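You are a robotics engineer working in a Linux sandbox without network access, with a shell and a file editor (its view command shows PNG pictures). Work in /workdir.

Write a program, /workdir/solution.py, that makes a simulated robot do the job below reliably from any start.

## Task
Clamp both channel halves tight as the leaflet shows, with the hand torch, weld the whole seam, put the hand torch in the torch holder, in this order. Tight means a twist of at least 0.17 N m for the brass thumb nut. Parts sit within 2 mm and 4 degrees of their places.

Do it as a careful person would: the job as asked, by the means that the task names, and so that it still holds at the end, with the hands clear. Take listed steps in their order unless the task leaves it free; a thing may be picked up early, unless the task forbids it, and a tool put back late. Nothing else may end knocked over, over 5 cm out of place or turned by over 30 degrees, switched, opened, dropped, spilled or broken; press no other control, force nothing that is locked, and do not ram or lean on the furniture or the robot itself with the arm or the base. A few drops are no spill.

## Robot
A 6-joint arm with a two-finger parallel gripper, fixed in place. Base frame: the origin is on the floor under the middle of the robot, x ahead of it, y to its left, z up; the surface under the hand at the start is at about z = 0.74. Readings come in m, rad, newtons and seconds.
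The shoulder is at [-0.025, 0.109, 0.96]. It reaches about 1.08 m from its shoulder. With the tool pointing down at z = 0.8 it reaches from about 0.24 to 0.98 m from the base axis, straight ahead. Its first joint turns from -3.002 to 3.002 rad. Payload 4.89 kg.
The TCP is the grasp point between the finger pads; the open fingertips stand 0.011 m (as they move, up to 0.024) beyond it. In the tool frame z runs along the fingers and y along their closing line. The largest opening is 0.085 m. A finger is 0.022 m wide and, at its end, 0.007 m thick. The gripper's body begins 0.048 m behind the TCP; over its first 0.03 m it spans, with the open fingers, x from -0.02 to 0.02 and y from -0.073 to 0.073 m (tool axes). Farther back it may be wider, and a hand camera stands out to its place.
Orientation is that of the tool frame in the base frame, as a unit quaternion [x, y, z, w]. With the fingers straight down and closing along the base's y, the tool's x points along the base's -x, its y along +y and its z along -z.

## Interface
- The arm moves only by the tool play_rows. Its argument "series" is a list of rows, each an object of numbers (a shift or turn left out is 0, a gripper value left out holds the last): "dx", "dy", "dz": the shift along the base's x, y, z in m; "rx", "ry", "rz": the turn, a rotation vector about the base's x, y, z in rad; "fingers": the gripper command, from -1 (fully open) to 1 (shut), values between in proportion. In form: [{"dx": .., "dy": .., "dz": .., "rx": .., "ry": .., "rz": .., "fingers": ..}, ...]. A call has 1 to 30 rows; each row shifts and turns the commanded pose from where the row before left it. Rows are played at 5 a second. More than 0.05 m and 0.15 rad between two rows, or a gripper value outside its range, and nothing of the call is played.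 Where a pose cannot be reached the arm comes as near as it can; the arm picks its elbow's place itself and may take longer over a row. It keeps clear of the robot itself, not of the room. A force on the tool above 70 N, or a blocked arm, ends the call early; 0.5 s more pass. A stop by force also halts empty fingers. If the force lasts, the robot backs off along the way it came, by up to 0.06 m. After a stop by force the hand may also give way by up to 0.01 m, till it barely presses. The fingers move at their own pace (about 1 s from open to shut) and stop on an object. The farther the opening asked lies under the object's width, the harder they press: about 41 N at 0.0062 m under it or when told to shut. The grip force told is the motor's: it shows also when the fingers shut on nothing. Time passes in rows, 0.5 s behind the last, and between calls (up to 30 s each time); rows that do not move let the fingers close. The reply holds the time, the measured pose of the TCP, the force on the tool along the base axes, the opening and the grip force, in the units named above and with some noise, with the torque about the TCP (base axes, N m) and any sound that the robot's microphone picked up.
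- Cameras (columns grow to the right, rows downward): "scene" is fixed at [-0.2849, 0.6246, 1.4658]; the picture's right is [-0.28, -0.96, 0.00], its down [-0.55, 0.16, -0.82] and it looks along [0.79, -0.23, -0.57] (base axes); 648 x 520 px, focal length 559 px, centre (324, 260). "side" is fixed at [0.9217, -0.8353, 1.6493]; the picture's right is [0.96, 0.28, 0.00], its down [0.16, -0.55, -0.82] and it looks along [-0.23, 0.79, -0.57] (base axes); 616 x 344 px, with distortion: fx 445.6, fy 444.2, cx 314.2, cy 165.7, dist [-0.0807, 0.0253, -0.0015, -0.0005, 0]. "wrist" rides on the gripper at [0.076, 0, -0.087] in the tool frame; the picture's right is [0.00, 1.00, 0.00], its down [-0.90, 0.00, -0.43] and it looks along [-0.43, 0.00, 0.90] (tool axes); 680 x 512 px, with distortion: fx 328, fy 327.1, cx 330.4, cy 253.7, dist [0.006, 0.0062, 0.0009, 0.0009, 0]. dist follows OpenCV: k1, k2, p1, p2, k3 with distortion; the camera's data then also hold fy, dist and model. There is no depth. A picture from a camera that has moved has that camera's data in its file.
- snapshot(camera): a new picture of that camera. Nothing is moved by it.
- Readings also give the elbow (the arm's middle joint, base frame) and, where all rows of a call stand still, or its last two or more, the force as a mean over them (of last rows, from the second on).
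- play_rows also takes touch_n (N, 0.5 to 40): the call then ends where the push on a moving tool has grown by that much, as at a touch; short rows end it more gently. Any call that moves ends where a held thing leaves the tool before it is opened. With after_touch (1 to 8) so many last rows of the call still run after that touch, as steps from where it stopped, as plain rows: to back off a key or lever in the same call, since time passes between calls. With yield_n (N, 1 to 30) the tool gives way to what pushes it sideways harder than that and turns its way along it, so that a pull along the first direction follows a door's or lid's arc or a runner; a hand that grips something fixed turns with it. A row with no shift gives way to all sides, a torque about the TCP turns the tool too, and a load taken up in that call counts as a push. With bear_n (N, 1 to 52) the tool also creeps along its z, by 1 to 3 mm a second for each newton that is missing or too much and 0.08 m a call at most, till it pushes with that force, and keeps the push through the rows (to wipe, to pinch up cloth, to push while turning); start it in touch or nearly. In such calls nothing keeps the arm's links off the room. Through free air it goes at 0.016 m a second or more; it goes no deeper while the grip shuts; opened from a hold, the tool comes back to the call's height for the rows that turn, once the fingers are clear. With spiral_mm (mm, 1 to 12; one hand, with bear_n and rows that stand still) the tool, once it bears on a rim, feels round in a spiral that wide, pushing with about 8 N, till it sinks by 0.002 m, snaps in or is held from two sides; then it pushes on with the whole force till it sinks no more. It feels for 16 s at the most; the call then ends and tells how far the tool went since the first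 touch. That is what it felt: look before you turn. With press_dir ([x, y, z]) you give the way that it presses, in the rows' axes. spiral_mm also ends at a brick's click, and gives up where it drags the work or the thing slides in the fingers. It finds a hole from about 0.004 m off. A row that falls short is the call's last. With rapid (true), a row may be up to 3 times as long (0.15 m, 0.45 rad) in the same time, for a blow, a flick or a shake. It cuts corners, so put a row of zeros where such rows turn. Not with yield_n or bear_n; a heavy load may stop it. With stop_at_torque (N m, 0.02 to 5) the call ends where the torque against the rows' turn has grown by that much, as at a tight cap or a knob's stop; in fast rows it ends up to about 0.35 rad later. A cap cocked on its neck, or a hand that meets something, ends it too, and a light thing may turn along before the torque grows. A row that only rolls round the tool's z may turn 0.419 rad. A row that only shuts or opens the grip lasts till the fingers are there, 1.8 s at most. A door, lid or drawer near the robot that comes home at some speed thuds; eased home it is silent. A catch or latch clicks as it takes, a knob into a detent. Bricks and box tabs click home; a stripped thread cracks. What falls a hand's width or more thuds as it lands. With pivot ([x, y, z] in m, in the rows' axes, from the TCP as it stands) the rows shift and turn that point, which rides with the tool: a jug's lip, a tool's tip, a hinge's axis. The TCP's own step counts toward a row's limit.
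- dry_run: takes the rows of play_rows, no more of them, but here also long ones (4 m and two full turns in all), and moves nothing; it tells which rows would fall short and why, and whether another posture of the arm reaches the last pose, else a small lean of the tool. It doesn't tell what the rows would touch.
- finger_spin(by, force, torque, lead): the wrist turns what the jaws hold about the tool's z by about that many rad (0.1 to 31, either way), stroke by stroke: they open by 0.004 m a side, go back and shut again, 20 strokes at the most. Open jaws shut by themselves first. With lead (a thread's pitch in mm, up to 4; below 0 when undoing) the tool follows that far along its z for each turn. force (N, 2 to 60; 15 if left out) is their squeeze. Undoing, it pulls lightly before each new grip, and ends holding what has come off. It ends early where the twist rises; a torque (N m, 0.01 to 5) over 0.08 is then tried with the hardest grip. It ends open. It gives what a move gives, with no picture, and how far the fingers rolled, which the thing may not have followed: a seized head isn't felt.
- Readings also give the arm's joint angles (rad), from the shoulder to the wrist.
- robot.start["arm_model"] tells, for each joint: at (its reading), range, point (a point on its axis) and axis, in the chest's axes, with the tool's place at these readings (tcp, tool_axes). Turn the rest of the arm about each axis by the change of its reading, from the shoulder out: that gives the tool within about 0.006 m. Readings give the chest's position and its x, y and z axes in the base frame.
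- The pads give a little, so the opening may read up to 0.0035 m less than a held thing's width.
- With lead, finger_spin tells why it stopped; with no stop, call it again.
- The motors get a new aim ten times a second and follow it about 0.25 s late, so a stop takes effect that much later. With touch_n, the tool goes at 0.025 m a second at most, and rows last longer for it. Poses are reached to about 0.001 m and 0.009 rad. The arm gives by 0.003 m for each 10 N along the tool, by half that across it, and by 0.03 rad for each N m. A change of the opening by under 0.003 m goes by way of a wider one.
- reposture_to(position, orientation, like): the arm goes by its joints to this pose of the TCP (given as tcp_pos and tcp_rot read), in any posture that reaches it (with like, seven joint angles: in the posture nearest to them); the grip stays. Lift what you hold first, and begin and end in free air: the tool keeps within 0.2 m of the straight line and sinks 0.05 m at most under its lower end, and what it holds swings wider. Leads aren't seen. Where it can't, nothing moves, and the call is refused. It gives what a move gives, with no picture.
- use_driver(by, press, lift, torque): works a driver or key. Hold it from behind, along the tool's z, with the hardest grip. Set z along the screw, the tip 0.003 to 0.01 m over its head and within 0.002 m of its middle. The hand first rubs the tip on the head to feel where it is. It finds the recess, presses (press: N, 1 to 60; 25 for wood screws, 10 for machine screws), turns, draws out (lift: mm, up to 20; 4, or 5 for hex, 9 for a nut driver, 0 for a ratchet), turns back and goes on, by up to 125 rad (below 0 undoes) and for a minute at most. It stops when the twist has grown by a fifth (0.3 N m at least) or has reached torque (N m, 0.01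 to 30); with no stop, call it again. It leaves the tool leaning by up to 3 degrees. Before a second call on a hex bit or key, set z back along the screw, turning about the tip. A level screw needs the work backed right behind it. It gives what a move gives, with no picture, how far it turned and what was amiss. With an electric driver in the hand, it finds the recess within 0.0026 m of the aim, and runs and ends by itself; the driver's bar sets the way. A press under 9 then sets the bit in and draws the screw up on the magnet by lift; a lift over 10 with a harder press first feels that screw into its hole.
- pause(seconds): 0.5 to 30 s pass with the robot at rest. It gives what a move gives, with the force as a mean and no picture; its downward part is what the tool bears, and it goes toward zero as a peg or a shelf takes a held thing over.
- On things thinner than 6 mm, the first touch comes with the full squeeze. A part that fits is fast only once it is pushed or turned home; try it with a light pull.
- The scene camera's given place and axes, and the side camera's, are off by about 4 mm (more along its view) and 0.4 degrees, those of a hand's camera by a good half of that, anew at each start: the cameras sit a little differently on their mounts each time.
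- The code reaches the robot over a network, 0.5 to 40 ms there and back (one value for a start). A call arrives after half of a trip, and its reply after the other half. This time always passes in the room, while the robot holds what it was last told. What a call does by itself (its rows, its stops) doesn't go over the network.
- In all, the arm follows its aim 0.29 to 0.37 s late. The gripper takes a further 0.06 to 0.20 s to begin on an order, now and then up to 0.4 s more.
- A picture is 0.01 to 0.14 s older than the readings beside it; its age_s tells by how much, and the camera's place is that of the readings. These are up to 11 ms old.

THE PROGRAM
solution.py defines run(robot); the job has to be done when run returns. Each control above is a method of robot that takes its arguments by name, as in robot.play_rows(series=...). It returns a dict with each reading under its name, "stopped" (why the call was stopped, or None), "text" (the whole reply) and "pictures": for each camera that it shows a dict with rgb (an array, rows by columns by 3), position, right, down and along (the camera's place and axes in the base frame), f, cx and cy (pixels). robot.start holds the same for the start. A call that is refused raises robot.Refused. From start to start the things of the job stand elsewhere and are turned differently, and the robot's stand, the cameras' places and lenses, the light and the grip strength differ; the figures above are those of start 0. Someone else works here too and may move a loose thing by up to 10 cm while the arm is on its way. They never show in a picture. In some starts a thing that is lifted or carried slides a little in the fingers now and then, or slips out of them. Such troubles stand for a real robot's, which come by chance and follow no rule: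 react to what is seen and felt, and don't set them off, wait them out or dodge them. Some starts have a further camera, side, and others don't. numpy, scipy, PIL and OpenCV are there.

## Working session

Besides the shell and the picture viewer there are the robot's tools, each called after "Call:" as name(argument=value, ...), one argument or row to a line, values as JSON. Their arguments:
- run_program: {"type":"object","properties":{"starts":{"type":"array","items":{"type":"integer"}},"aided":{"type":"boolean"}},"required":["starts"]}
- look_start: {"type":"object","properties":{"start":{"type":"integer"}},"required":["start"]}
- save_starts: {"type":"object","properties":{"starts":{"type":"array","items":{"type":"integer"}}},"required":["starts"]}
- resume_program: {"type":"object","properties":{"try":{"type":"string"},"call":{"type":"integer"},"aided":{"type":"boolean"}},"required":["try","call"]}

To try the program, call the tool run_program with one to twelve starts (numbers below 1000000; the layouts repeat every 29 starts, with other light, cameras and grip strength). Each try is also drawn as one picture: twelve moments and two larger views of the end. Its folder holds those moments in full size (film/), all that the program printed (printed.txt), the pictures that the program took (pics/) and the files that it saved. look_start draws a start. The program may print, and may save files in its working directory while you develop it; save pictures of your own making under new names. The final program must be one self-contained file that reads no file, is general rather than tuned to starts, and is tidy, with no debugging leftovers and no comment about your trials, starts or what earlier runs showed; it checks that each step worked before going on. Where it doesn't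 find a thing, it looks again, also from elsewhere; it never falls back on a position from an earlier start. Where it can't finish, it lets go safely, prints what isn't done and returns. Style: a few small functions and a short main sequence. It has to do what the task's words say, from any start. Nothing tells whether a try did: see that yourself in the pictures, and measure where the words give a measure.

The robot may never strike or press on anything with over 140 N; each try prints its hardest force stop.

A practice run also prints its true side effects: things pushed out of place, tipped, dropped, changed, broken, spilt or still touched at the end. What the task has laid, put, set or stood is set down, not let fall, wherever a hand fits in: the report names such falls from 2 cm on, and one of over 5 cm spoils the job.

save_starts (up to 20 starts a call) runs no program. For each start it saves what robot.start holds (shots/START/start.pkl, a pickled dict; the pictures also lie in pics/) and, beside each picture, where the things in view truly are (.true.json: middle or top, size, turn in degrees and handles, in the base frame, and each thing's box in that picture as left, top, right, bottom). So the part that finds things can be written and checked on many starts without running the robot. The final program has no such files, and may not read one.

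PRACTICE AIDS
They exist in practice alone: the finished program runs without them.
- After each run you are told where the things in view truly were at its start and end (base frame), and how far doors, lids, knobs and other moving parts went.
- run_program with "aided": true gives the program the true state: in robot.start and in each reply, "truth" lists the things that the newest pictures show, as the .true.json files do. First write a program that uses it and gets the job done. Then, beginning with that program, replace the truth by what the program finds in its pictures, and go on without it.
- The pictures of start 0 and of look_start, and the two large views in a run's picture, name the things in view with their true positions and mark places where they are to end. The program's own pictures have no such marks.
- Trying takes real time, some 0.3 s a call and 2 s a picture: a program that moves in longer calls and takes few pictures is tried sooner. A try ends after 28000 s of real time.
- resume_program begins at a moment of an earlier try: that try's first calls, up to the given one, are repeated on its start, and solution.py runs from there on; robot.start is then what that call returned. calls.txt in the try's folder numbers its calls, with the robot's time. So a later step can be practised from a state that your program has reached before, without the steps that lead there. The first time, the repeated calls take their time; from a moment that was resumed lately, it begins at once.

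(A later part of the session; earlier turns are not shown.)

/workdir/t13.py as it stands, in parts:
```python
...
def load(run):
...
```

Call:
run_program(
  starts=[1001,1004,1007,1010,1013,1016],
)

```text
start 1001: the program ran to its end; ended at 952 s after 446 calls; force stops 0; side effects: none; picture: runs/040_start1001/film.png
truly, at the start (base frame, m): copper backing bar middle [0.601, 0.53, 0.757], turned -45.0 degrees; side stop middle [0.561, 0.135, 0.751], turned -95.0 degrees; steel channel half middle [0.253, 0.343, 0.756], turned -151.0 degrees; blue hold-down bar middle [0.353, 0.678, 0.758], turned -45.0 degrees; side stop middle [0.603, 0.319, 0.751], turned -132.0 degrees; steel channel half middle [0.291, 0.567, 0.756], turned 121.0 degrees; blue hold-down bar middle [0.39, 0.715, 0.758], turned -45.0 degrees; brass thumb nut middle [0.698, 0.347, 0.761], turned 176.0 degrees; brass thumb nut middle [0.681, 0.267, 0.761], turned 76.0 degrees; brass thumb nut middle [0.806, 0.151, 0.749], turned 112.0 degrees; brass thumb nut middle [0.705, 0.083, 0.749], turned 157.0 degrees; hand torch middle [0.75, 0.191, 0.829], turned -45.0 degrees; seam jig middle [0.506, 0.435, 0.759], turned -45.0 degrees; torch holder top [0.735, 0.177, 0.747], turned -45.0 degrees
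truly, at the end (base frame, m): copper backing bar middle [0.505, 0.435, 0.75], turned -45.0 degrees; side stop middle [0.461, 0.391, 0.758], turned 135.0 degrees; steel channel half middle [0.486, 0.415, 0.771], turned 135.0 degrees; blue hold-down bar middle [0.523, 0.451, 0.764], turned 135.0 degrees; side stop middle [0.55, 0.479, 0.758], turned 135.0 degrees; steel channel half middle [0.526, 0.454, 0.771], turned -45.0 degrees; blue hold-down bar middle [0.489, 0.417, 0.764], turned 135.0 degrees; brass thumb nut middle [0.597, 0.377, 0.779], turned -29.0 degrees; brass thumb nut middle [0.448, 0.526, 0.779], turned -160.0 degrees; brass thumb nut middle [0.414, 0.492, 0.779], turned -92.0 degrees; brass thumb nut middle [0.563, 0.344, 0.779], turned -58.0 degrees; hand torch middle [0.751, 0.192, 0.829], turned -45.0 degrees; seam jig middle [0.506, 0.435, 0.759], turned -45.0 degrees; torch holder top [0.735, 0.177, 0.747], turned -45.0 degrees; hand torch cable middle [0.816, 0.416, 0.773]

start 1004: the program ran to its end; ended at 982 s after 453 calls; force stops 0; side effects: none; picture: runs/040_start1004/film.png
truly, at the start (base frame, m): copper backing bar middle [0.9, -0.1, 0.757], turned -90.0 degrees; side stop middle [0.645, -0.158, 0.751], turned 92.0 degrees; steel channel half middle [0.524, 0.12, 0.756], turned 71.0 degrees; blue hold-down bar middle [0.841, 0.244, 0.758], turned 90.0 degrees; side stop middle [0.81, -0.543, 0.751], turned 89.0 degrees; steel channel half middle [0.711, 0.214, 0.756], turned -124.0 degrees; blue hold-down bar middle [0.894, 0.232, 0.758], turned -90.0 degrees; brass thumb nut middle [0.813, -0.262, 0.749], turned 28.0 degrees; brass thumb nut middle [0.665, -0.397, 0.751], turned 174.0 degrees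; brass thumb nut middle [0.59, -0.247, 0.749], turned -123.0 degrees; brass thumb nut middle [0.604, -0.09, 0.749], turned -159.0 degrees; hand torch middle [0.766, -0.445, 0.829], turned -90.0 degrees; seam jig middle [0.765, -0.1, 0.759], turned -90.0 degrees; torch holder top [0.745, -0.445, 0.747], turned -90.0 degrees
truly, at the end (base frame, m): copper backing bar middle [0.765, -0.1, 0.75], turned -90.0 degrees; side stop middle [0.827, -0.1, 0.758], turned 90.0 degrees; steel channel half middle [0.737, -0.1, 0.771], turned 90.0 degrees; blue hold-down bar middle [0.789, -0.101, 0.764], turned -90.0 degrees; side stop middle [0.703, -0.1, 0.758], turned 90.0 degrees; steel channel half middle [0.793, -0.1, 0.771], turned -90.0 degrees; blue hold-down bar middle [0.74, -0.101, 0.764], turned 90.0 degrees; brass thumb nut middle [0.789, 0.005, 0.779], turned -141.0 degrees; brass thumb nut middle [0.741, 0.005, 0.779], turned -59.0 degrees; brass thumb nut middle [0.741, -0.205, 0.779], turned -5.0 degrees; brass thumb nut middle [0.789, -0.205, 0.779], turned -54.0 degrees; hand torch middle [0.765, -0.444, 0.829], turned -90.0 degrees; seam jig middle [0.765, -0.1, 0.759], turned -90.0 degrees; torch holder top [0.745, -0.445, 0.747], turned -90.0 degrees; hand torch cable middle [0.971, -0.332, 0.773]

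start 1007: the program ran to its end; ended at 1135 s after 522 calls; force stops 0; side effects: none; picture: runs/040_start1007/film.png
truly, at the start (base frame, m): copper backing bar middle [0.672, 0.53, 0.757], turned -45.0 degrees; side stop middle [0.598, 0.164, 0.751], turned -7.0 degrees; steel channel half middle [0.208, 0.589, 0.756], turned -118.0 degrees; blue hold-down bar middle [0.315, 0.417, 0.746], turned -62.0 degrees; side stop middle [0.867, 0.066, 0.751], turned -32.0 degrees; steel channel half middle [0.364, 0.633, 0.756], turned -49.0 degrees; blue hold-down bar middle [0.46, 0.715, 0.758], turned -45.0 degrees; brass thumb nut middle [0.474, 0.305, 0.749], turned -143.0 degrees; brass thumb nut middle [0.745, 0.312, 0.761], turned 176.0 degrees; brass thumb nut middle [0.716, 0.231, 0.761], turned -20.0 degrees; brass thumb nut middle [0.596, 0.415, 0.756], turned -33.0 degrees; hand torch middle [0.821, 0.191, 0.829], turned -45.0 degrees; seam jig middle [0.576, 0.435, 0.759], turned -45.0 degrees; torch holder top [0.806, 0.177, 0.747], turned -45.0 degrees
truly, at the end (base frame, m): copper backing bar middle [0.576, 0.435, 0.75], turned -45.0 degrees; side stop middle [0.62, 0.479, 0.758], turned -45.0 degrees; steel channel half middle [0.556, 0.415, 0.771], turned 135.0 degrees; blue hold-down bar middle [0.559, 0.417, 0.764], turned 135.0 degrees; side stop middle [0.532, 0.39, 0.758], turned 135.0 degrees; steel channel half middle [0.597, 0.454, 0.771], turned -45.0 degrees; blue hold-down bar middle [0.593, 0.451, 0.764], turned 135.0 degrees; brass thumb nut middle [0.668, 0.377, 0.779], turned -25.0 degrees; brass thumb nut middle [0.519, 0.526, 0.779], turned -74.0 degrees; brass thumb nut middle [0.634, 0.344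, 0.779], turned 90.0 degrees; brass thumb nut middle [0.485, 0.492, 0.779], turned 138.0 degrees; hand torch middle [0.82, 0.192, 0.829], turned -45.0 degrees; seam jig middle [0.576, 0.435, 0.759], turned -45.0 degrees; torch holder top [0.806, 0.177, 0.747], turned -45.0 degrees; hand torch cable middle [0.887, 0.416, 0.773]

start 1010: the program ran to its end; ended at 919 s after 434 calls; force stops 0; side effects: none; picture: runs/040_start1010/film.png
truly, at the start (base frame, m): copper backing bar middle [0.707, 0.495, 0.757], turned -45.0 degrees; side stop middle [0.686, 0.077, 0.751], turned 80.0 degrees; steel channel half middle [0.231, 0.447, 0.756], turned -135.0 degrees; blue hold-down bar middle [0.462, 0.465, 0.746], turned 45.0 degrees; side stop middle [0.5, 0.275, 0.751], turned 117.0 degrees; steel channel half middle [0.398, 0.583, 0.756], turned -65.0 degrees; blue hold-down bar middle [0.496, 0.679, 0.758], turned -45.0 degrees; brass thumb nut middle [0.632, 0.379, 0.756], turned -90.0 degrees; brass thumb nut middle [0.579, 0.24, 0.749], turned -131.0 degrees; brass thumb nut middle [0.757, 0.073, 0.749], turned 59.0 degrees; brass thumb nut middle [0.785, 0.503, 0.749], turned 6.0 degrees; hand torch middle [0.856, 0.156, 0.829], turned -45.0 degrees; seam jig middle [0.612, 0.399, 0.759], turned -45.0 degrees; torch holder top [0.841, 0.141, 0.747], turned -45.0 degrees
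truly, at the end (base frame, m): copper backing bar middle [0.612, 0.399, 0.75], turned -45.0 degrees; side stop middle [0.567, 0.355, 0.758], turned -45.0 degrees; steel channel half middle [0.592, 0.38, 0.771], turned 135.0 degrees; blue hold-down bar middle [0.628, 0.416, 0.764], turned -45.0 degrees; side stop middle [0.656, 0.444, 0.758], turned -45.0 degrees; steel channel half middle [0.632, 0.419, 0.771], turned -45.0 degrees; blue hold-down bar middle [0.595, 0.381, 0.764], turned 135.0 degrees; brass thumb nut middle [0.669, 0.308, 0.779], turned 27.0 degrees; brass thumb nut middle [0.703, 0.342, 0.779], turned -33.0 degrees; brass thumb nut middle [0.521, 0.457, 0.779], turned -179.0 degrees; brass thumb nut middle [0.554, 0.491, 0.779], turned 122.0 degrees; hand torch middle [0.857, 0.157, 0.829], turned -45.0 degrees; seam jig middle [0.612, 0.399, 0.759], turned -45.0 degrees; torch holder top [0.841, 0.141, 0.747], turned -45.0 degrees; hand torch cable middle [0.923, 0.38, 0.773]

start 1013: the program ran to its end; ended at 1242 s after 519 calls; force stops 0; side effects: none; picture: runs/040_start1013/film.png
truly, at the start (base frame, m): copper backing bar middle [0.637, 0.495, 0.757], turned -45.0 degrees; side stop middle [0.5, 0.168, 0.751], turned 135.0 degrees; steel channel half middle [0.271, 0.394, 0.756], turned -167.0 degrees; blue hold-down bar middle [0.388, 0.643, 0.758], turned -45.0 degrees; side stop middle [0.781, 0.322, 0.755], turned -45.0 degrees; steel channel half middle [0.31, 0.615, 0.756], turned -40.0 degrees; blue hold-down bar middle [0.425, 0.679, 0.758], turned -45.0 degrees; brass thumb nut middle [0.662, 0.171, 0.761], turned 48.0 degrees; brass thumb nut middle [0.723, 0.28, 0.761], turned -10.0 degrees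; brass thumb nut middle [0.842, 0.148, 0.749], turned -124.0 degrees; brass thumb nut middle [0.749, 0.187, 0.751], turned 48.0 degrees; hand torch middle [0.786, 0.156, 0.829], turned -45.0 degrees; seam jig middle [0.541, 0.399, 0.759], turned -45.0 degrees; torch holder top [0.771, 0.141, 0.747], turned -45.0 degrees
truly, at the end (base frame, m): copper backing bar middle [0.541, 0.399, 0.75], turned -45.0 degrees; side stop middle [0.585, 0.444, 0.758], turned 135.0 degrees; steel channel half middle [0.561, 0.419, 0.771], turned -45.0 degrees; blue hold-down bar middle [0.558, 0.416, 0.764], turned 135.0 degrees; side stop middle [0.497, 0.355, 0.758], turned -45.0 degrees; steel channel half middle [0.521, 0.38, 0.771], turned 135.0 degrees; blue hold-down bar middle [0.525, 0.382, 0.764], turned 135.0 degrees; brass thumb nut middle [0.484, 0.491, 0.779], turned 103.0 degrees; brass thumb nut middle [0.632, 0.342, 0.779], turned 103.0 degrees; brass thumb nut middle [0.45, 0.457, 0.779], turned 47.0 degrees; brass thumb nut middle [0.598, 0.308, 0.779], turned -115.0 degrees; hand torch middle [0.786, 0.155, 0.829], turned -45.0 degrees; seam jig middle [0.541, 0.399, 0.759], turned -45.0 degrees; torch holder top [0.771, 0.141, 0.747], turned -45.0 degrees; hand torch cable middle [0.852, 0.379, 0.773]

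start 1016: the program ran to its end; ended at 1065 s after 486 calls; force stops 0; side effects: none; picture: runs/040_start1016/film.png
truly, at the start (base frame, m): copper backing bar middle [0.707, 0.424, 0.757], turned -45.0 degrees; side stop middle [0.982, 0.026, 0.751], turned -121.0 degrees; steel channel half middle [0.459, 0.131, 0.756], turned -54.0 degrees; blue hold-down bar middle [0.459, 0.572, 0.758], turned -45.0 degrees; side stop middle [0.852, 0.251, 0.755], turned -45.0 degrees; steel channel half middle [0.401, 0.527, 0.756], turned -50.0 degrees; blue hold-down bar middle [0.254, 0.276, 0.746], turned 3.0 degrees; brass thumb nut middle [0.55, 0.39, 0.756], turned -66.0 degrees; brass thumb nut middle [0.59, 0.167, 0.749], turned -147.0 degrees; brass thumb nut middle [0.629, 0.111, 0.749], turned 88.0 degrees; brass thumb nut middle [0.7, 0.018, 0.749], turned -64.0 degrees; hand torch middle [0.856, 0.085, 0.829], turned -45.0 degrees; seam jig middle [0.612, 0.329, 0.759], turned -45.0 degrees; torch holder top [0.841, 0.071, 0.747], turned -45.0 degrees
truly, at the end (base frame, m): copper backing bar middle [0.612, 0.329, 0.75], turned -45.0 degrees; side stop middle [0.568, 0.285, 0.758], turned 135.0 degrees; steel channel half middle [0.631, 0.348, 0.771], turned -45.0 degrees; blue hold-down bar middle [0.629, 0.345, 0.764], turned 135.0 degrees; side stop middle [0.656, 0.373, 0.758], turned -45.0 degrees; steel channel half middle [0.592, 0.309, 0.771], turned 135.0 degrees; blue hold-down bar middle [0.594, 0.312, 0.764], turned -45.0 degrees; brass thumb nut middle [0.669, 0.237, 0.779], turned 3.0 degrees; brass thumb nut middle [0.703, 0.271, 0.779], turned -26.0 degrees; brass thumb nut middle [0.554, 0.42, 0.779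], turned 173.0 degrees; brass thumb nut middle [0.521, 0.386, 0.779], turned 31.0 degrees; hand torch middle [0.857, 0.085, 0.829], turned -45.0 degrees; seam jig middle [0.612, 0.329, 0.759], turned -45.0 degrees; torch holder top [0.841, 0.071, 0.747], turned -45.0 degrees; hand torch cable middle [0.923, 0.31, 0.773]
```

```bash
cd /workdir; cat > seam.py <<'EOF'
import sys,glob,json,cv2,numpy as np
ims=[]
for run in sorted(sum((glob.glob(f'runs/{a}*') for a in sys.argv[1:]),[])):
    P=sorted(glob.glob(run+'/pics/*_wrist.png'),key=lambda p:int(p.split('/')[-1].split('_')[0]))
    Z=[json.load(open(p[:-4]+'.json'))['position'][2] for p in P[-7:]]
    i=len(P)-7+int(np.argmin(Z[2:]))+2
    low=[k for k in range(len(P)-7,len(P)) if abs(Z[k-len(P)+7]-min(Z[2:]))<0.004]
    im=cv2.imread(P[low[-1]]); c=im[20:260,110:560].copy()
    cv2.putText(c,run.split('start')[1]+' '+P[low[-1]].split('/')[-1][:3],(4,20),0,0.7,(0,255,255),2); ims.append(c)
    print(run,repr(open(run+'/printed.txt').read()[:200]),[p.split('/')[-1][:3] for p in P[-7:]],np.round(Z,3))
while len(ims)%3: ims.append(0*ims[0])
cv2.imwrite('v/a.png',np.vstack([np.hstack(ims[i:i+3]) for i in range(0,len(ims),3)]))
EOF
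python3 seam.py 040; awk '{$1="";$2="";print}' runs/040_start1013/calls.txt | sort | uniq -c
```

```text
runs/040_start1001 '' ['468', '470', '473', '481', '483', '486', '494'] [0.949 1.056 0.97  0.969 1.056 1.056 1.005]
runs/040_start1004 '' ['477', '479', '482', '491', '493', '496', '503'] [0.949 1.055 0.972 0.97  1.054 1.054 1.004]
runs/040_start1007 '' ['547', '549', '552', '560', '562', '565', '572'] [0.948 1.056 0.972 0.97  1.053 1.057 1.004]
runs/040_start1010 '' ['454', '456', '460', '468', '470', '473', '479'] [0.951 1.058 0.974 0.972 1.056 1.058 1.007]
runs/040_start1013 '' ['546', '549', '552', '558', '560', '563', '569'] [0.948 1.056 0.972 0.968 1.053 1.054 1.002]
runs/040_start1016 '' ['507', '509', '512', '520', '522', '525', '533'] [0.95  1.056 0.972 0.97  1.056 1.053 1.006]
    406   s play_rows
    113   s snapshot
```

View /workdir/v/a.png

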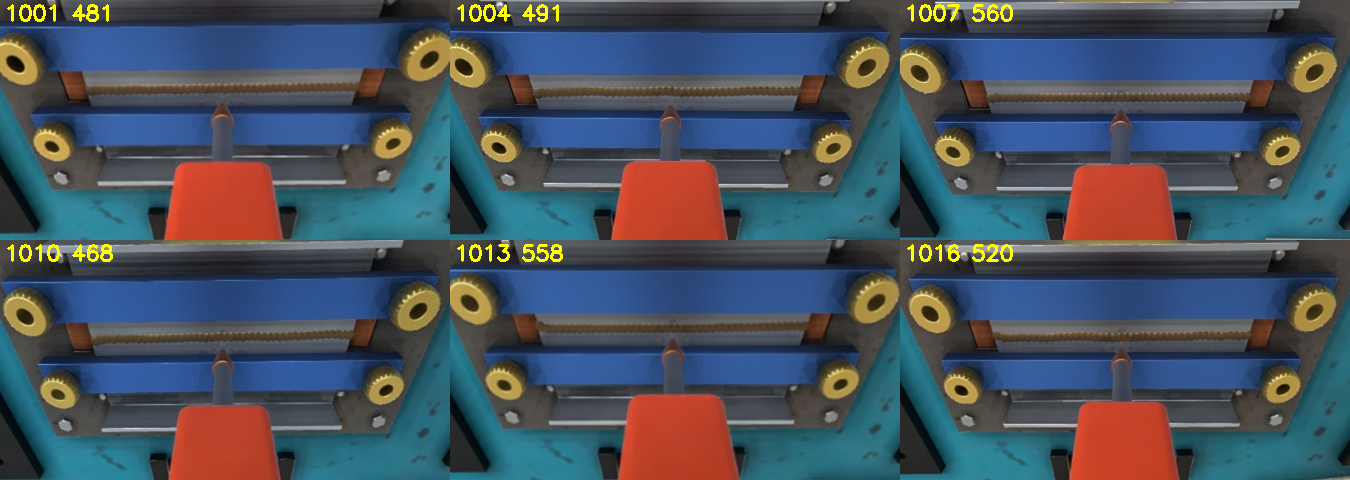

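Call:
run_program(
  starts=[2003,2006,2009,2012,2014,2020],
)

```text
start 2003: the program ran to its end; ended at 1193 s after 536 calls; force stops 0; side effects: none; picture: runs/041_start2003/film.png
truly, at the start (base frame, m): copper backing bar middle [0.8, -0.15, 0.757], turned -90.0 degrees; side stop middle [0.489, -0.367, 0.751], turned -137.0 degrees; steel channel half middle [0.474, 0.178, 0.756], turned 97.0 degrees; blue hold-down bar middle [0.508, -0.155, 0.746], turned 88.0 degrees; side stop middle [0.65, -0.441, 0.751], turned 8.0 degrees; steel channel half middle [0.648, 0.088, 0.756], turned -87.0 degrees; blue hold-down bar middle [0.781, 0.13, 0.758], turned -90.0 degrees; brass thumb nut middle [0.578, -0.55, 0.749], turned -85.0 degrees; brass thumb nut middle [0.652, -0.317, 0.751], turned -7.0 degrees; brass thumb nut middle [0.664, -0.088, 0.756], turned 111.0 degrees; brass thumb nut middle [0.719, -0.313, 0.751], turned 2.0 degrees; hand torch middle [0.666, -0.495, 0.829], turned -90.0 degrees; seam jig middle [0.665, -0.15, 0.759], turned -90.0 degrees; torch holder top [0.645, -0.495, 0.747], turned -90.0 degrees
truly, at the end (base frame, m): copper backing bar middle [0.665, -0.15, 0.75], turned -90.0 degrees; side stop middle [0.727, -0.15, 0.758], turned 90.0 degrees; steel channel half middle [0.637, -0.15, 0.771], turned 90.0 degrees; blue hold-down bar middle [0.688, -0.149, 0.764], turned 90.0 degrees; side stop middle [0.603, -0.15, 0.758], turned -90.0 degrees; steel channel half middle [0.693, -0.15, 0.771], turned -90.0 degrees; blue hold-down bar middle [0.641, -0.15, 0.764], turned 90.0 degrees; brass thumb nut middle [0.641, -0.045, 0.779], turned 27.0 degrees; brass thumb nut middle [0.689, -0.255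, 0.779], turned 132.0 degrees; brass thumb nut middle [0.641, -0.255, 0.779], turned -127.0 degrees; brass thumb nut middle [0.689, -0.045, 0.779], turned 151.0 degrees; hand torch middle [0.664, -0.496, 0.829], turned -90.0 degrees; seam jig middle [0.665, -0.15, 0.759], turned -90.0 degrees; torch holder top [0.645, -0.495, 0.747], turned -90.0 degrees; hand torch cable middle [0.87, -0.384, 0.773]

start 2006: the program ran to its end; ended at 941 s after 453 calls; force stops 0; side effects: none; picture: runs/041_start2006/film.png
truly, at the start (base frame, m): copper backing bar middle [0.9, -0.05, 0.757], turned -90.0 degrees; side stop middle [0.885, -0.456, 0.751], turned 159.0 degrees; steel channel half middle [0.663, 0.25, 0.756], turned -90.0 degrees; blue hold-down bar middle [0.506, 0.142, 0.746], turned -67.0 degrees; side stop middle [0.614, -0.176, 0.751], turned -139.0 degrees; steel channel half middle [0.755, 0.231, 0.756], turned -91.0 degrees; blue hold-down bar middle [0.881, 0.23, 0.758], turned -90.0 degrees; brass thumb nut middle [0.764, -0.011, 0.756], turned 73.0 degrees; brass thumb nut middle [0.73, -0.215, 0.749], turned 22.0 degrees; brass thumb nut middle [0.64, -0.411, 0.749], turned -11.0 degrees; brass thumb nut middle [0.678, -0.348, 0.749], turned 79.0 degrees; hand torch middle [0.766, -0.395, 0.829], turned -90.0 degrees; seam jig middle [0.765, -0.05, 0.759], turned -90.0 degrees; torch holder top [0.745, -0.395, 0.747], turned -90.0 degrees
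truly, at the end (base frame, m): copper backing bar middle [0.765, -0.05, 0.75], turned -90.0 degrees; side stop middle [0.703, -0.05, 0.758], turned 90.0 degrees; steel channel half middle [0.737, -0.05, 0.771], turned 90.0 degrees; blue hold-down bar middle [0.74, -0.05, 0.764], turned -90.0 degrees; side stop middle [0.827, -0.05, 0.758], turned 90.0 degrees; steel channel half middle [0.793, -0.05, 0.771], turned -90.0 degrees; blue hold-down bar middle [0.788, -0.051, 0.764], turned 90.0 degrees; brass thumb nut middle [0.789, 0.055, 0.779], turned 155.0 degrees; brass thumb nut middle [0.789, -0.155, 0.779], turned -148.0 degrees; brass thumb nut middle [0.741, 0.055, 0.779], turned 120.0 degrees; brass thumb nut middle [0.741, -0.155, 0.779], turned -155.0 degrees; hand torch middle [0.766, -0.396, 0.829], turned -90.0 degrees; seam jig middle [0.765, -0.05, 0.759], turned -90.0 degrees; torch holder top [0.745, -0.395, 0.747], turned -90.0 degrees; hand torch cable middle [0.971, -0.283, 0.773]

start 2009: the program ran to its end; ended at 967 s after 445 calls; force stops 0; side effects: none; picture: runs/041_start2009/film.png
truly, at the start (base frame, m): copper backing bar middle [0.95, 0.0, 0.757], turned -90.0 degrees; side stop middle [0.8, -0.153, 0.751], turned -9.0 degrees; steel channel half middle [0.683, 0.256, 0.756], turned 87.0 degrees; blue hold-down bar middle [0.832, 0.315, 0.746], turned -92.0 degrees; side stop middle [0.93, -0.225, 0.755], turned -90.0 degrees; steel channel half middle [0.573, -0.112, 0.756], turned 93.0 degrees; blue hold-down bar middle [0.931, 0.28, 0.758], turned -90.0 degrees; brass thumb nut middle [1.039, -0.04, 0.749], turned 47.0 degrees; brass thumb nut middle [0.742, -0.24, 0.761], turned 176.0 degrees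; brass thumb nut middle [0.889, -0.215, 0.761], turned 29.0 degrees; brass thumb nut middle [0.797, -0.223, 0.761], turned -154.0 degrees; hand torch middle [0.816, -0.345, 0.829], turned -90.0 degrees; seam jig middle [0.815, 0.0, 0.759], turned -90.0 degrees; torch holder top [0.795, -0.345, 0.747], turned -90.0 degrees
truly, at the end (base frame, m): copper backing bar middle [0.815, 0.0, 0.75], turned -90.0 degrees; side stop middle [0.877, 0.0, 0.758], turned -90.0 degrees; steel channel half middle [0.787, 0.0, 0.771], turned 90.0 degrees; blue hold-down bar middle [0.791, 0.0, 0.764], turned 90.0 degrees; side stop middle [0.753, 0.0, 0.758], turned -90.0 degrees; steel channel half middle [0.843, 0.0, 0.771], turned -90.0 degrees; blue hold-down bar middle [0.838, -0.001, 0.764], turned 90.0 degrees; brass thumb nut middle [0.839, 0.105, 0.779], turned 158.0 degrees; brass thumb nut middle [0.791, 0.105, 0.779], turned -57.0 degrees; brass thumb nut middle [0.791, -0.105, 0.779], turned 132.0 degrees; brass thumb nut middle [0.839, -0.105, 0.779], turned -49.0 degrees; hand torch middle [0.817, -0.344, 0.829], turned -90.0 degrees; seam jig middle [0.815, 0.0, 0.759], turned -90.0 degrees; torch holder top [0.795, -0.345, 0.747], turned -90.0 degrees; hand torch cable middle [1.022, -0.232, 0.773]

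start 2012: the program ran to its end; ended at 1166 s after 522 calls; force stops 0; side effects: none; picture: runs/041_start2012/film.png
truly, at the start (base frame, m): copper backing bar middle [0.707, 0.566, 0.757], turned -45.0 degrees; side stop middle [0.636, 0.194, 0.751], turned -120.0 degrees; steel channel half middle [0.291, 0.544, 0.756], turned -148.0 degrees; blue hold-down bar middle [0.401, 0.68, 0.746], turned -46.0 degrees; side stop middle [0.852, 0.392, 0.755], turned -45.0 degrees; steel channel half middle [0.405, 0.394, 0.756], turned -145.0 degrees; blue hold-down bar middle [0.496, 0.75, 0.758], turned -45.0 degrees; brass thumb nut middle [0.851, 0.302, 0.749], turned -61.0 degrees; brass thumb nut middle [0.723, 0.298, 0.761], turned 19.0 degrees; brass thumb nut middle [0.719, 0.159, 0.749], turned -125.0 degrees; brass thumb nut middle [0.675, 0.298, 0.751], turned -144.0 degrees; hand torch middle [0.856, 0.227, 0.829], turned -45.0 degrees; seam jig middle [0.612, 0.47, 0.759], turned -45.0 degrees; torch holder top [0.842, 0.212, 0.747], turned -45.0 degrees
truly, at the end (base frame, m): copper backing bar middle [0.612, 0.47, 0.75], turned -45.0 degrees; side stop middle [0.567, 0.426, 0.758], turned 135.0 degrees; steel channel half middle [0.592, 0.45, 0.771], turned 135.0 degrees; blue hold-down bar middle [0.629, 0.486, 0.764], turned 135.0 degrees; side stop middle [0.656, 0.514, 0.758], turned -45.0 degrees; steel channel half middle [0.631, 0.49, 0.771], turned -45.0 degrees; blue hold-down bar middle [0.595, 0.452, 0.764], turned 135.0 degrees; brass thumb nut middle [0.669, 0.379, 0.779], turned 60.0 degrees; brass thumb nut middle [0.554, 0.561, 0.779], turned 85.0 degrees; brass thumb nut middle [0.521, 0.527,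 0.779], turned 21.0 degrees; brass thumb nut middle [0.703, 0.413, 0.779], turned -30.0 degrees; hand torch middle [0.856, 0.226, 0.829], turned -45.0 degrees; seam jig middle [0.612, 0.47, 0.759], turned -45.0 degrees; torch holder top [0.842, 0.212, 0.747], turned -45.0 degrees; hand torch cable middle [0.922, 0.45, 0.773]

start 2014: the program ran to its end; ended at 1076 s after 493 calls; force stops 0; side effects: none; picture: runs/041_start2014/film.png
truly, at the start (base frame, m): copper backing bar middle [0.8, -0.15, 0.757], turned -90.0 degrees; side stop middle [0.571, -0.309, 0.751], turned -20.0 degrees; steel channel half middle [0.464, -0.072, 0.756], turned 138.0 degrees; blue hold-down bar middle [0.729, 0.13, 0.758], turned -90.0 degrees; side stop middle [0.797, -0.5, 0.751], turned 104.0 degrees; steel channel half middle [0.649, 0.171, 0.756], turned -109.0 degrees; blue hold-down bar middle [0.782, 0.131, 0.758], turned -87.0 degrees; brass thumb nut middle [0.542, -0.489, 0.749], turned -51.0 degrees; brass thumb nut middle [0.482, -0.326, 0.749], turned -74.0 degrees; brass thumb nut middle [0.663, -0.449, 0.752], turned 14.0 degrees; brass thumb nut middle [0.497, -0.25, 0.749], turned 134.0 degrees; hand torch middle [0.666, -0.495, 0.829], turned -90.0 degrees; seam jig middle [0.665, -0.15, 0.759], turned -90.0 degrees; torch holder top [0.645, -0.495, 0.747], turned -90.0 degrees
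truly, at the end (base frame, m): copper backing bar middle [0.665, -0.15, 0.75], turned -90.0 degrees; side stop middle [0.728, -0.15, 0.758], turned -90.0 degrees; steel channel half middle [0.693, -0.15, 0.771], turned -90.0 degrees; blue hold-down bar middle [0.688, -0.151, 0.764], turned 90.0 degrees; side stop middle [0.603, -0.15, 0.758], turned 90.0 degrees; steel channel half middle [0.637, -0.15, 0.771], turned 90.0 degrees; blue hold-down bar middle [0.64, -0.15, 0.764], turned 90.0 degrees; brass thumb nut middle [0.641, -0.045, 0.779], turned 111.0 degrees; brass thumb nut middle [0.689, -0.045, 0.779], turned 70.0 degrees; brass thumb nut middle [0.641, -0.255, 0.779], turned 126.0 degrees; brass thumb nut middle [0.689, -0.255, 0.779], turned -116.0 degrees; hand torch middle [0.666, -0.495, 0.829], turned -90.0 degrees; seam jig middle [0.665, -0.15, 0.759], turned -90.0 degrees; torch holder top [0.645, -0.495, 0.747], turned -90.0 degrees; hand torch cable middle [0.871, -0.383, 0.773]

start 2020: the program ran to its end; ended at 1066 s after 492 calls; force stops 0; side effects: none; picture: runs/041_start2020/film.png
truly, at the start (base frame, m): copper backing bar middle [0.9, -0.1, 0.757], turned -90.0 degrees; side stop middle [0.572, -0.241, 0.751], turned -134.0 degrees; steel channel half middle [0.517, 0.15, 0.756], turned -10.0 degrees; blue hold-down bar middle [0.829, 0.18, 0.758], turned -90.0 degrees; side stop middle [0.63, -0.365, 0.751], turned -65.0 degrees; steel channel half middle [0.739, 0.219, 0.756], turned -85.0 degrees; blue hold-down bar middle [0.881, 0.18, 0.758], turned -90.0 degrees; brass thumb nut middle [0.621, -0.438, 0.749], turned 20.0 degrees; brass thumb nut middle [0.739, -0.536, 0.749], turned 125.0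 degrees; brass thumb nut middle [0.618, -0.019, 0.749], turned 8.0 degrees; brass thumb nut middle [0.961, -0.153, 0.749], turned -72.0 degrees; hand torch middle [0.766, -0.445, 0.829], turned -90.0 degrees; seam jig middle [0.765, -0.1, 0.759], turned -90.0 degrees; torch holder top [0.745, -0.445, 0.747], turned -90.0 degrees
truly, at the end (base frame, m): copper backing bar middle [0.765, -0.1, 0.75], turned -90.0 degrees; side stop middle [0.827, -0.1, 0.758], turned 90.0 degrees; steel channel half middle [0.737, -0.1, 0.771], turned 90.0 degrees; blue hold-down bar middle [0.788, -0.101, 0.764], turned 90.0 degrees; side stop middle [0.702, -0.1, 0.759], turned -90.0 degrees; steel channel half middle [0.793, -0.1, 0.771], turned -90.0 degrees; blue hold-down bar middle [0.741, -0.099, 0.764], turned 90.0 degrees; brass thumb nut middle [0.741, -0.205, 0.779], turned 152.0 degrees; brass thumb nut middle [0.741, 0.005, 0.779], turned -83.0 degrees; brass thumb nut middle [0.789, -0.205, 0.779], turned 145.0 degrees; brass thumb nut middle [0.789, 0.005, 0.779], turned 2.0 degrees; hand torch middle [0.765, -0.445, 0.829], turned -90.0 degrees; seam jig middle [0.765, -0.1, 0.759], turned -90.0 degrees; torch holder top [0.745, -0.445, 0.747], turned -90.0 degrees; hand torch cable middle [0.971, -0.333, 0.773]
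```

```bash
cd /workdir; md5sum solution.py final.py runs/04[01]_*/solution.py | cut -c1-32 | sort | uniq -c; python3 seam.py 041; cat > rec.py <<'EOF'
import sys,glob,json,numpy as np
for run in sorted(sum((glob.glob(f'runs/{a}*') for a in sys.argv[1:]),[])):
    P=sorted(glob.glob(run+'/pics/*_wrist.png'),key=lambda p:int(p.split('/')[-1].split('_')[0]))
    n=[int(p.split('/')[-1].split('_')[0]) for p in P]
    z=[1000*json.load(open(p[:-4]+'.json'))['position'][2]-740 for p in P]
    groups=[]
    for k,(a,h) in enumerate(zip(n,z)):
        if h>225 and k<len(n)-9:
            if groups and groups[-1][-1][0]==k-1: groups[-1].append((k,a,h))
            else: groups.append([(k,a,h)])
    print(run,[(g[0][1],len(g),[round(x[2]) for x in g][:4]) for g in groups[1:] if len(g)>=2])
EOF
python3 rec.py 039 040 041
```

```text
     14 d8ce7f192c451113d73adca30033b744
runs/041_start2003 '' ['560', '562', '565', '573', '575', '578', '584'] [0.948 1.057 0.972 0.969 1.054 1.054 1.004]
runs/041_start2006 '' ['475', '477', '480', '488', '491', '494', '501'] [0.949 1.057 0.972 0.97  1.055 1.055 1.006]
runs/041_start2009 '' ['465', '467', '470', '477', '479', '482', '492'] [0.95  1.058 0.973 0.969 1.056 1.057 1.011]
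runs/041_start2012 '' ['546', '548', '551', '558', '560', '564', '571'] [0.949 1.058 0.972 0.97  1.055 1.055 1.005]
runs/041_start2014 '' ['516', '518', '521', '529', '531', '534', '542'] [0.949 1.055 0.971 0.969 1.055 1.052 1.005]
runs/041_start2020 '' ['516', '518', '521', '530', '532', '535', '543'] [0.949 1.055 0.972 0.97  1.054 1.055 1.004]
runs/039_start80 [(133, 3, [265, 266, 267]), (203, 3, [266, 266, 265])]
runs/039_start84 []
runs/039_start85 [(204, 3, [263, 264, 266]), (256, 3, [263, 263, 263]), (323, 3, [264, 264, 266])]
runs/039_start86 [(94, 3, [265, 265, 265]), (247, 3, [265, 264, 264]), (466, 3, [264, 264, 264]), (505, 3, [264, 264, 264])]
runs/040_start1001 []
runs/040_start1004 []
runs/040_start1007 [(79, 3, [265, 265, 265]), (140, 3, [266, 265, 265]), (233, 3, [264, 265, 266]), (333, 3, [264, 265, 265])]
runs/040_start1010 []
runs/040_start1013 [(444, 3, [263, 263, 263])]
runs/040_start1016 [(422, 3, [267, 264, 264])]
runs/041_start2003 [(418, 3, [263, 263, 264])]
runs/041_start2006 [(85, 3, [263, 263, 263])]
runs/041_start2009 []
runs/041_start2012 [(320, 3, [264, 264, 264])]
runs/041_start2014 []
runs/041_start2020 [(60, 3, [265, 264, 264]), (201, 3, [264, 264, 265]), (396, 3, [264, 264, 264])]
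```

View /workdir/v/a.png

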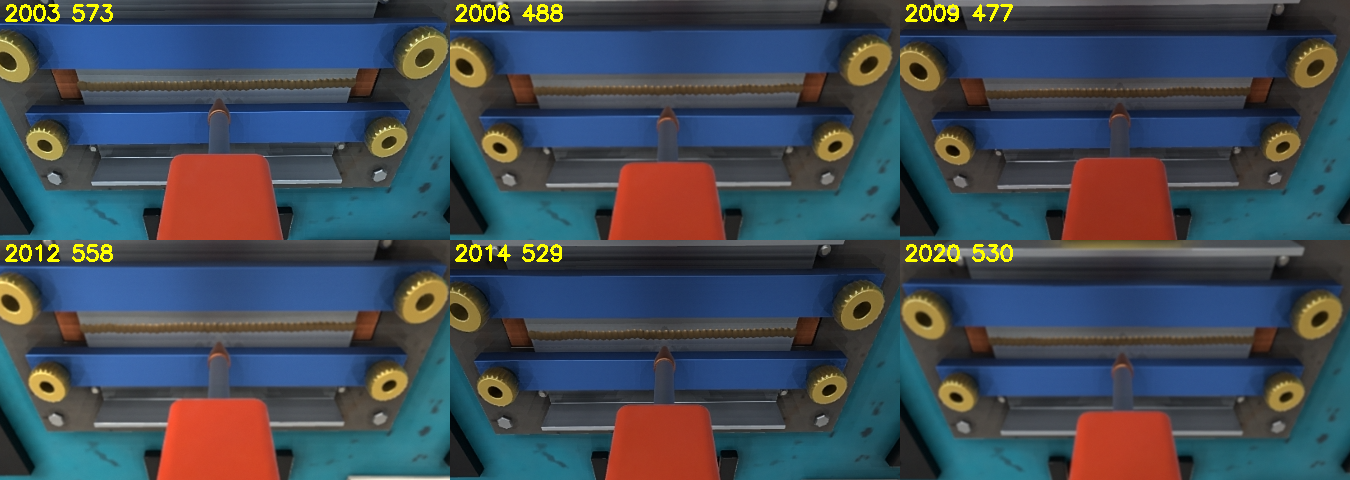

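```bash
cd /workdir && cat > rec2.py <<'EOF'
import glob,cv2,numpy as np
E=[('1007',79),('1007',140),('1007',233),('1007',333),('1013',444),('1016',422),('2003',418),('2006',85),('2012',320),('2020',60),('2020',201),('2020',396)]
rows=[]
for s,c in E:
    run=glob.glob(f'runs/04[01]_start{s}')[0]
    P=sorted(glob.glob(run+'/pics/*_wrist.png'),key=lambda p:int(p.split('/')[-1].split('_')[0])); n=[int(p.split('/')[-1].split('_')[0]) for p in P]; k=n.index(c)
    ims=[]
    for j in (k-2,k-1,k,k+3):
        im=cv2.resize(cv2.imread(P[j]),(350,264),interpolation=cv2.INTER_AREA); cv2.putText(im,f'{s} {n[j]}',(4,18),0,0.6,(0,255,255),2); ims.append(im)
    rows.append(np.hstack(ims))
for i in range(3): cv2.imwrite(f'v/r{i}.png',np.vstack(rows[4*i:4*i+4]))
EOF
python3 rec2.py
```

```text
(no output)
```

View /workdir/v/r0.png

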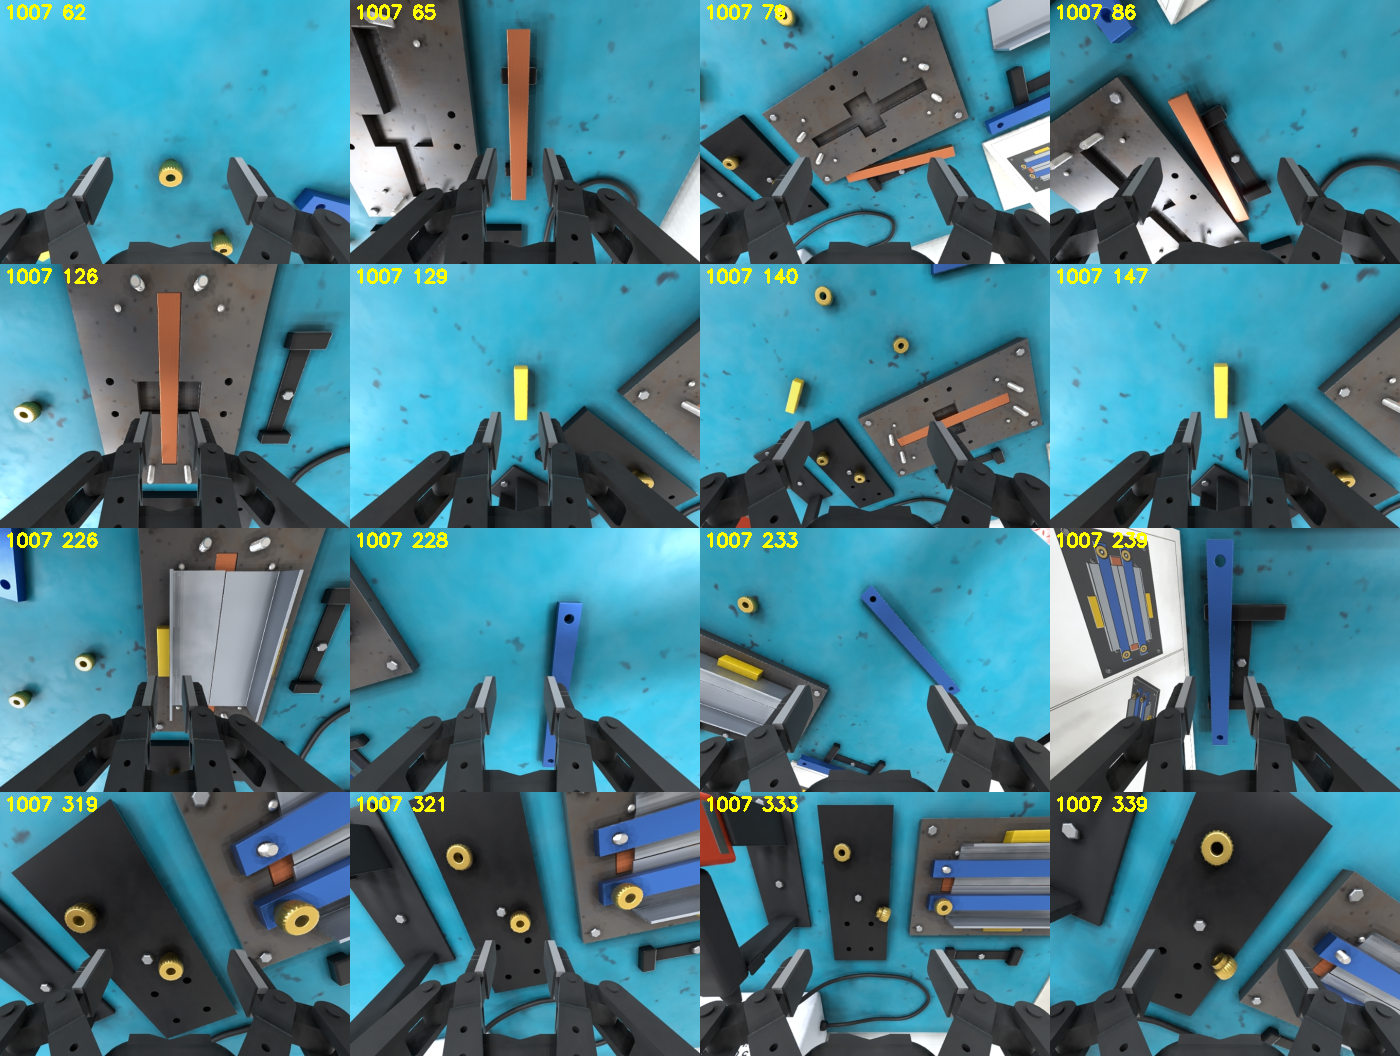

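View /workdir/v/r1.png

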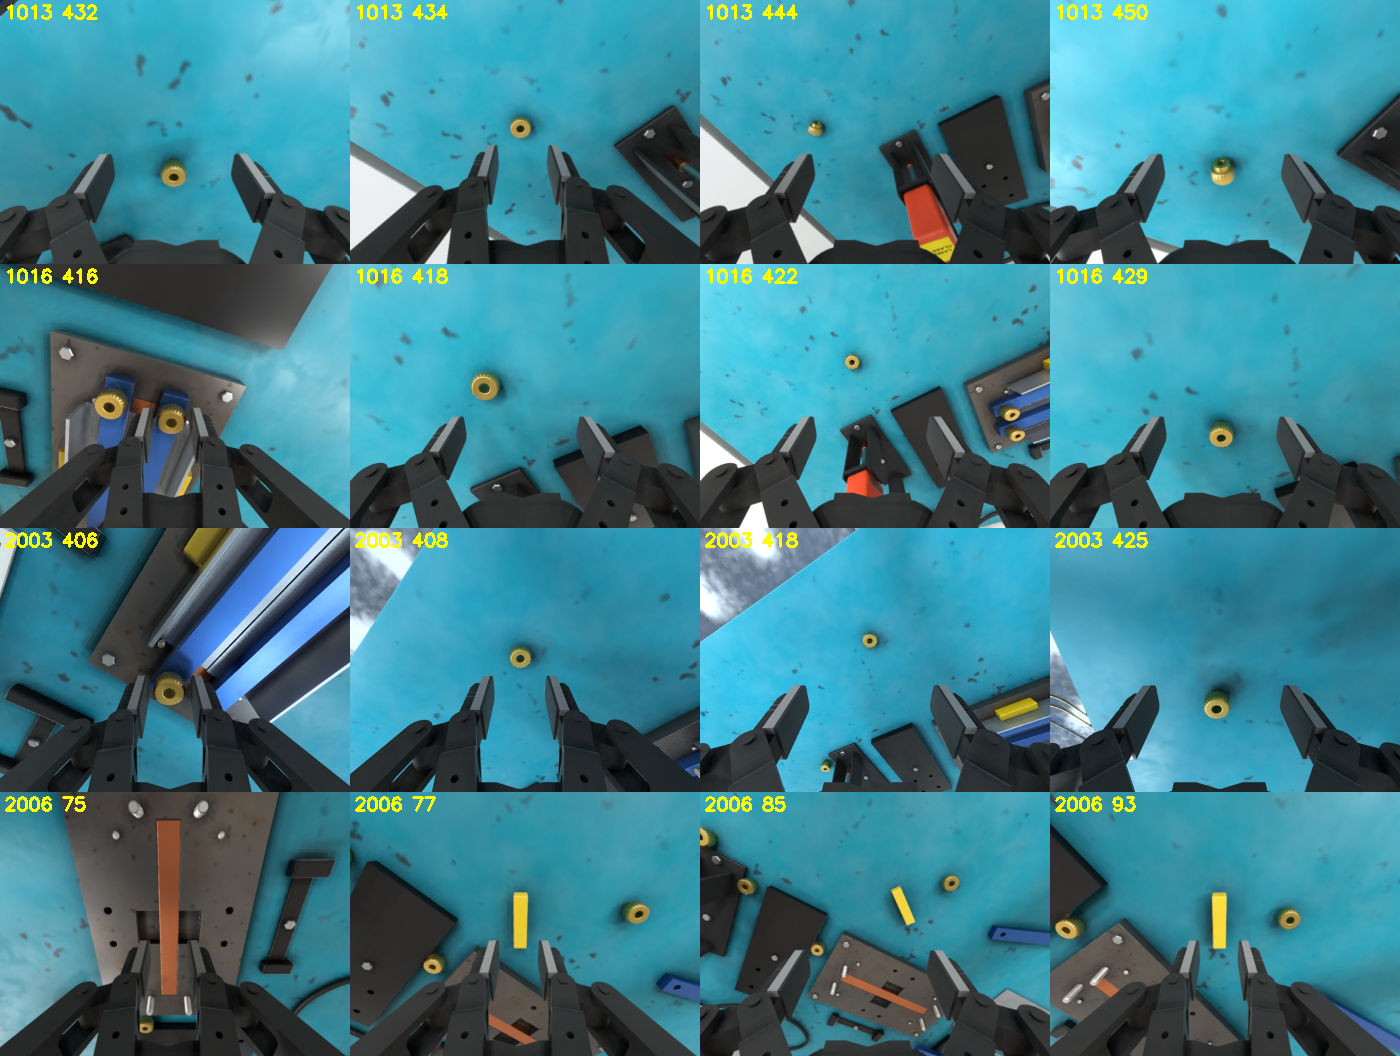

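View /workdir/v/r2.png

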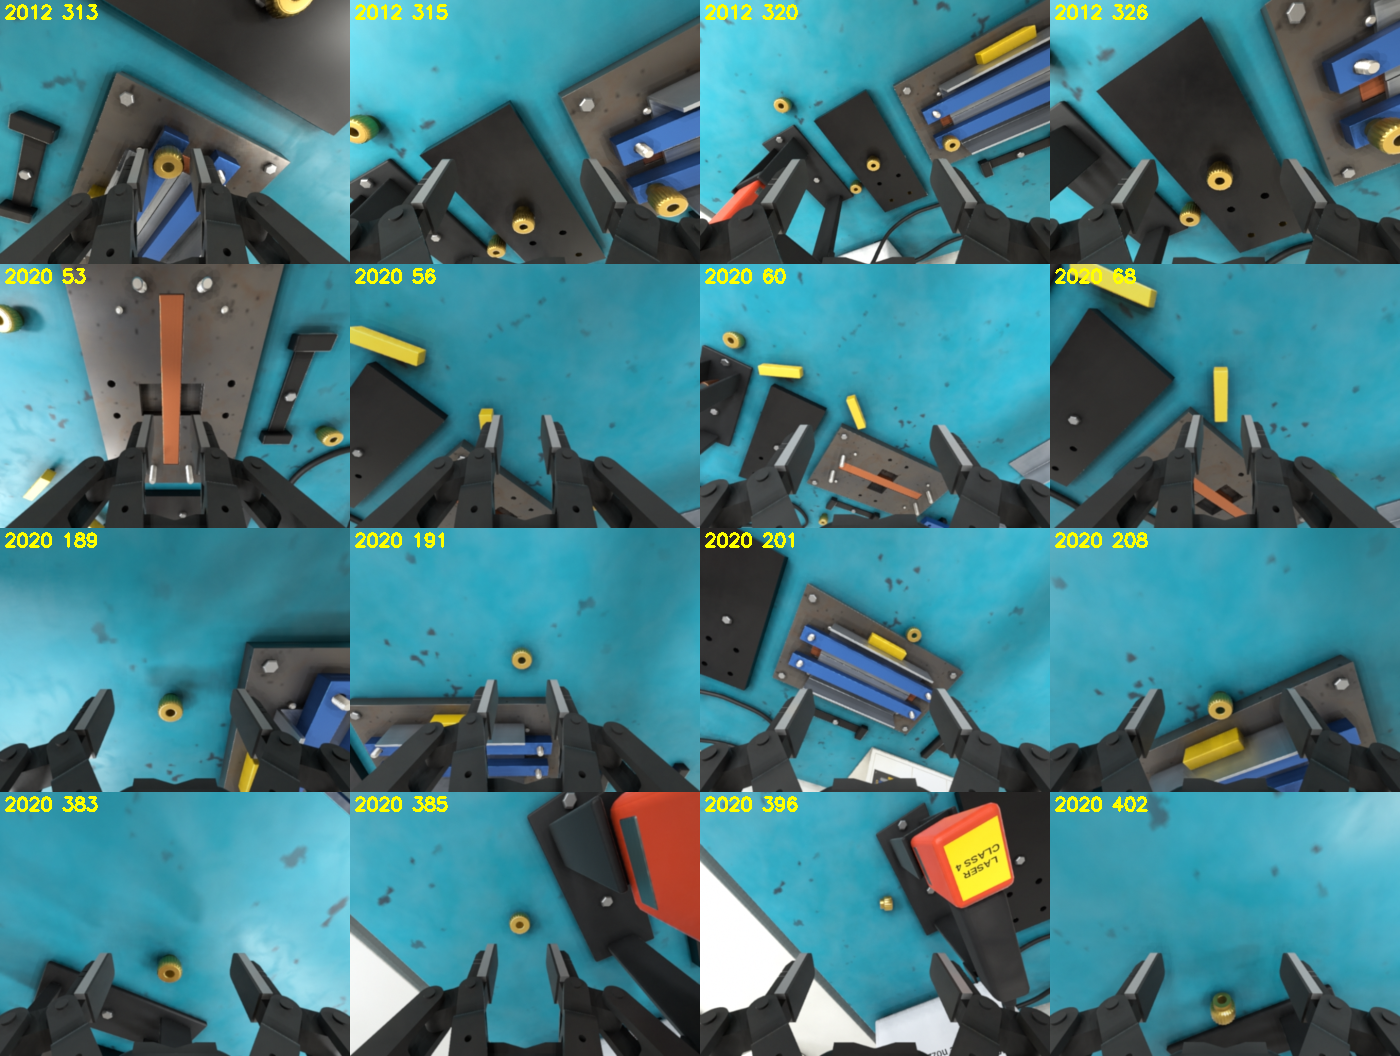

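```bash
cd /workdir && cmp solution.py runs/041_start2020/solution.py && echo "same file as in the tries"; grep -n -i "truth\|open(\|pickle\|LOG\|trial\|earlier\|debug\|sleep" solution.py; grep -n "^import\|^from\|print(" solution.py; awk 'length>120' solution.py | wc -l; tail -14 solution.py
```

```text
same file as in the tries
405:        return np.r_[np.sign(e) * soft * np.sqrt(np.log1p((e / soft) ** 2)), x / looseness]
1631:    label = cv2.morphologyEx((is_yellow(rgb) > 0.5).astype(np.float32), cv2.MORPH_CLOSE, np.ones((7, 7)))
6:import contextlib
7:import functools
8:import heapq
9:import itertools
11:import cv2
12:import numpy as np
13:from scipy.optimize import least_squares
14:from scipy.spatial.transform import Rotation
1949:        print(f"Stopped: {trouble}. Not done: {'; '.join(step[0] for step in left)}.")
0
    yield "put the torch in its holder", return_torch


def run(robot):
    arm, parts, left = Arm(robot), [], list(steps())
    try:
        survey(arm, parts, find_jig(arm))
        while left:
            persist(arm, parts, *left[0][1:])
            left.pop(0)
        arm.move(shift(z=60) @ arm.aim)
    except (Trouble, robot.Refused) as trouble:
        let_go(arm, parts)
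        print(f"Stopped: {trouble}. Not done: {'; '.join(step[0] for step in left)}.")
```

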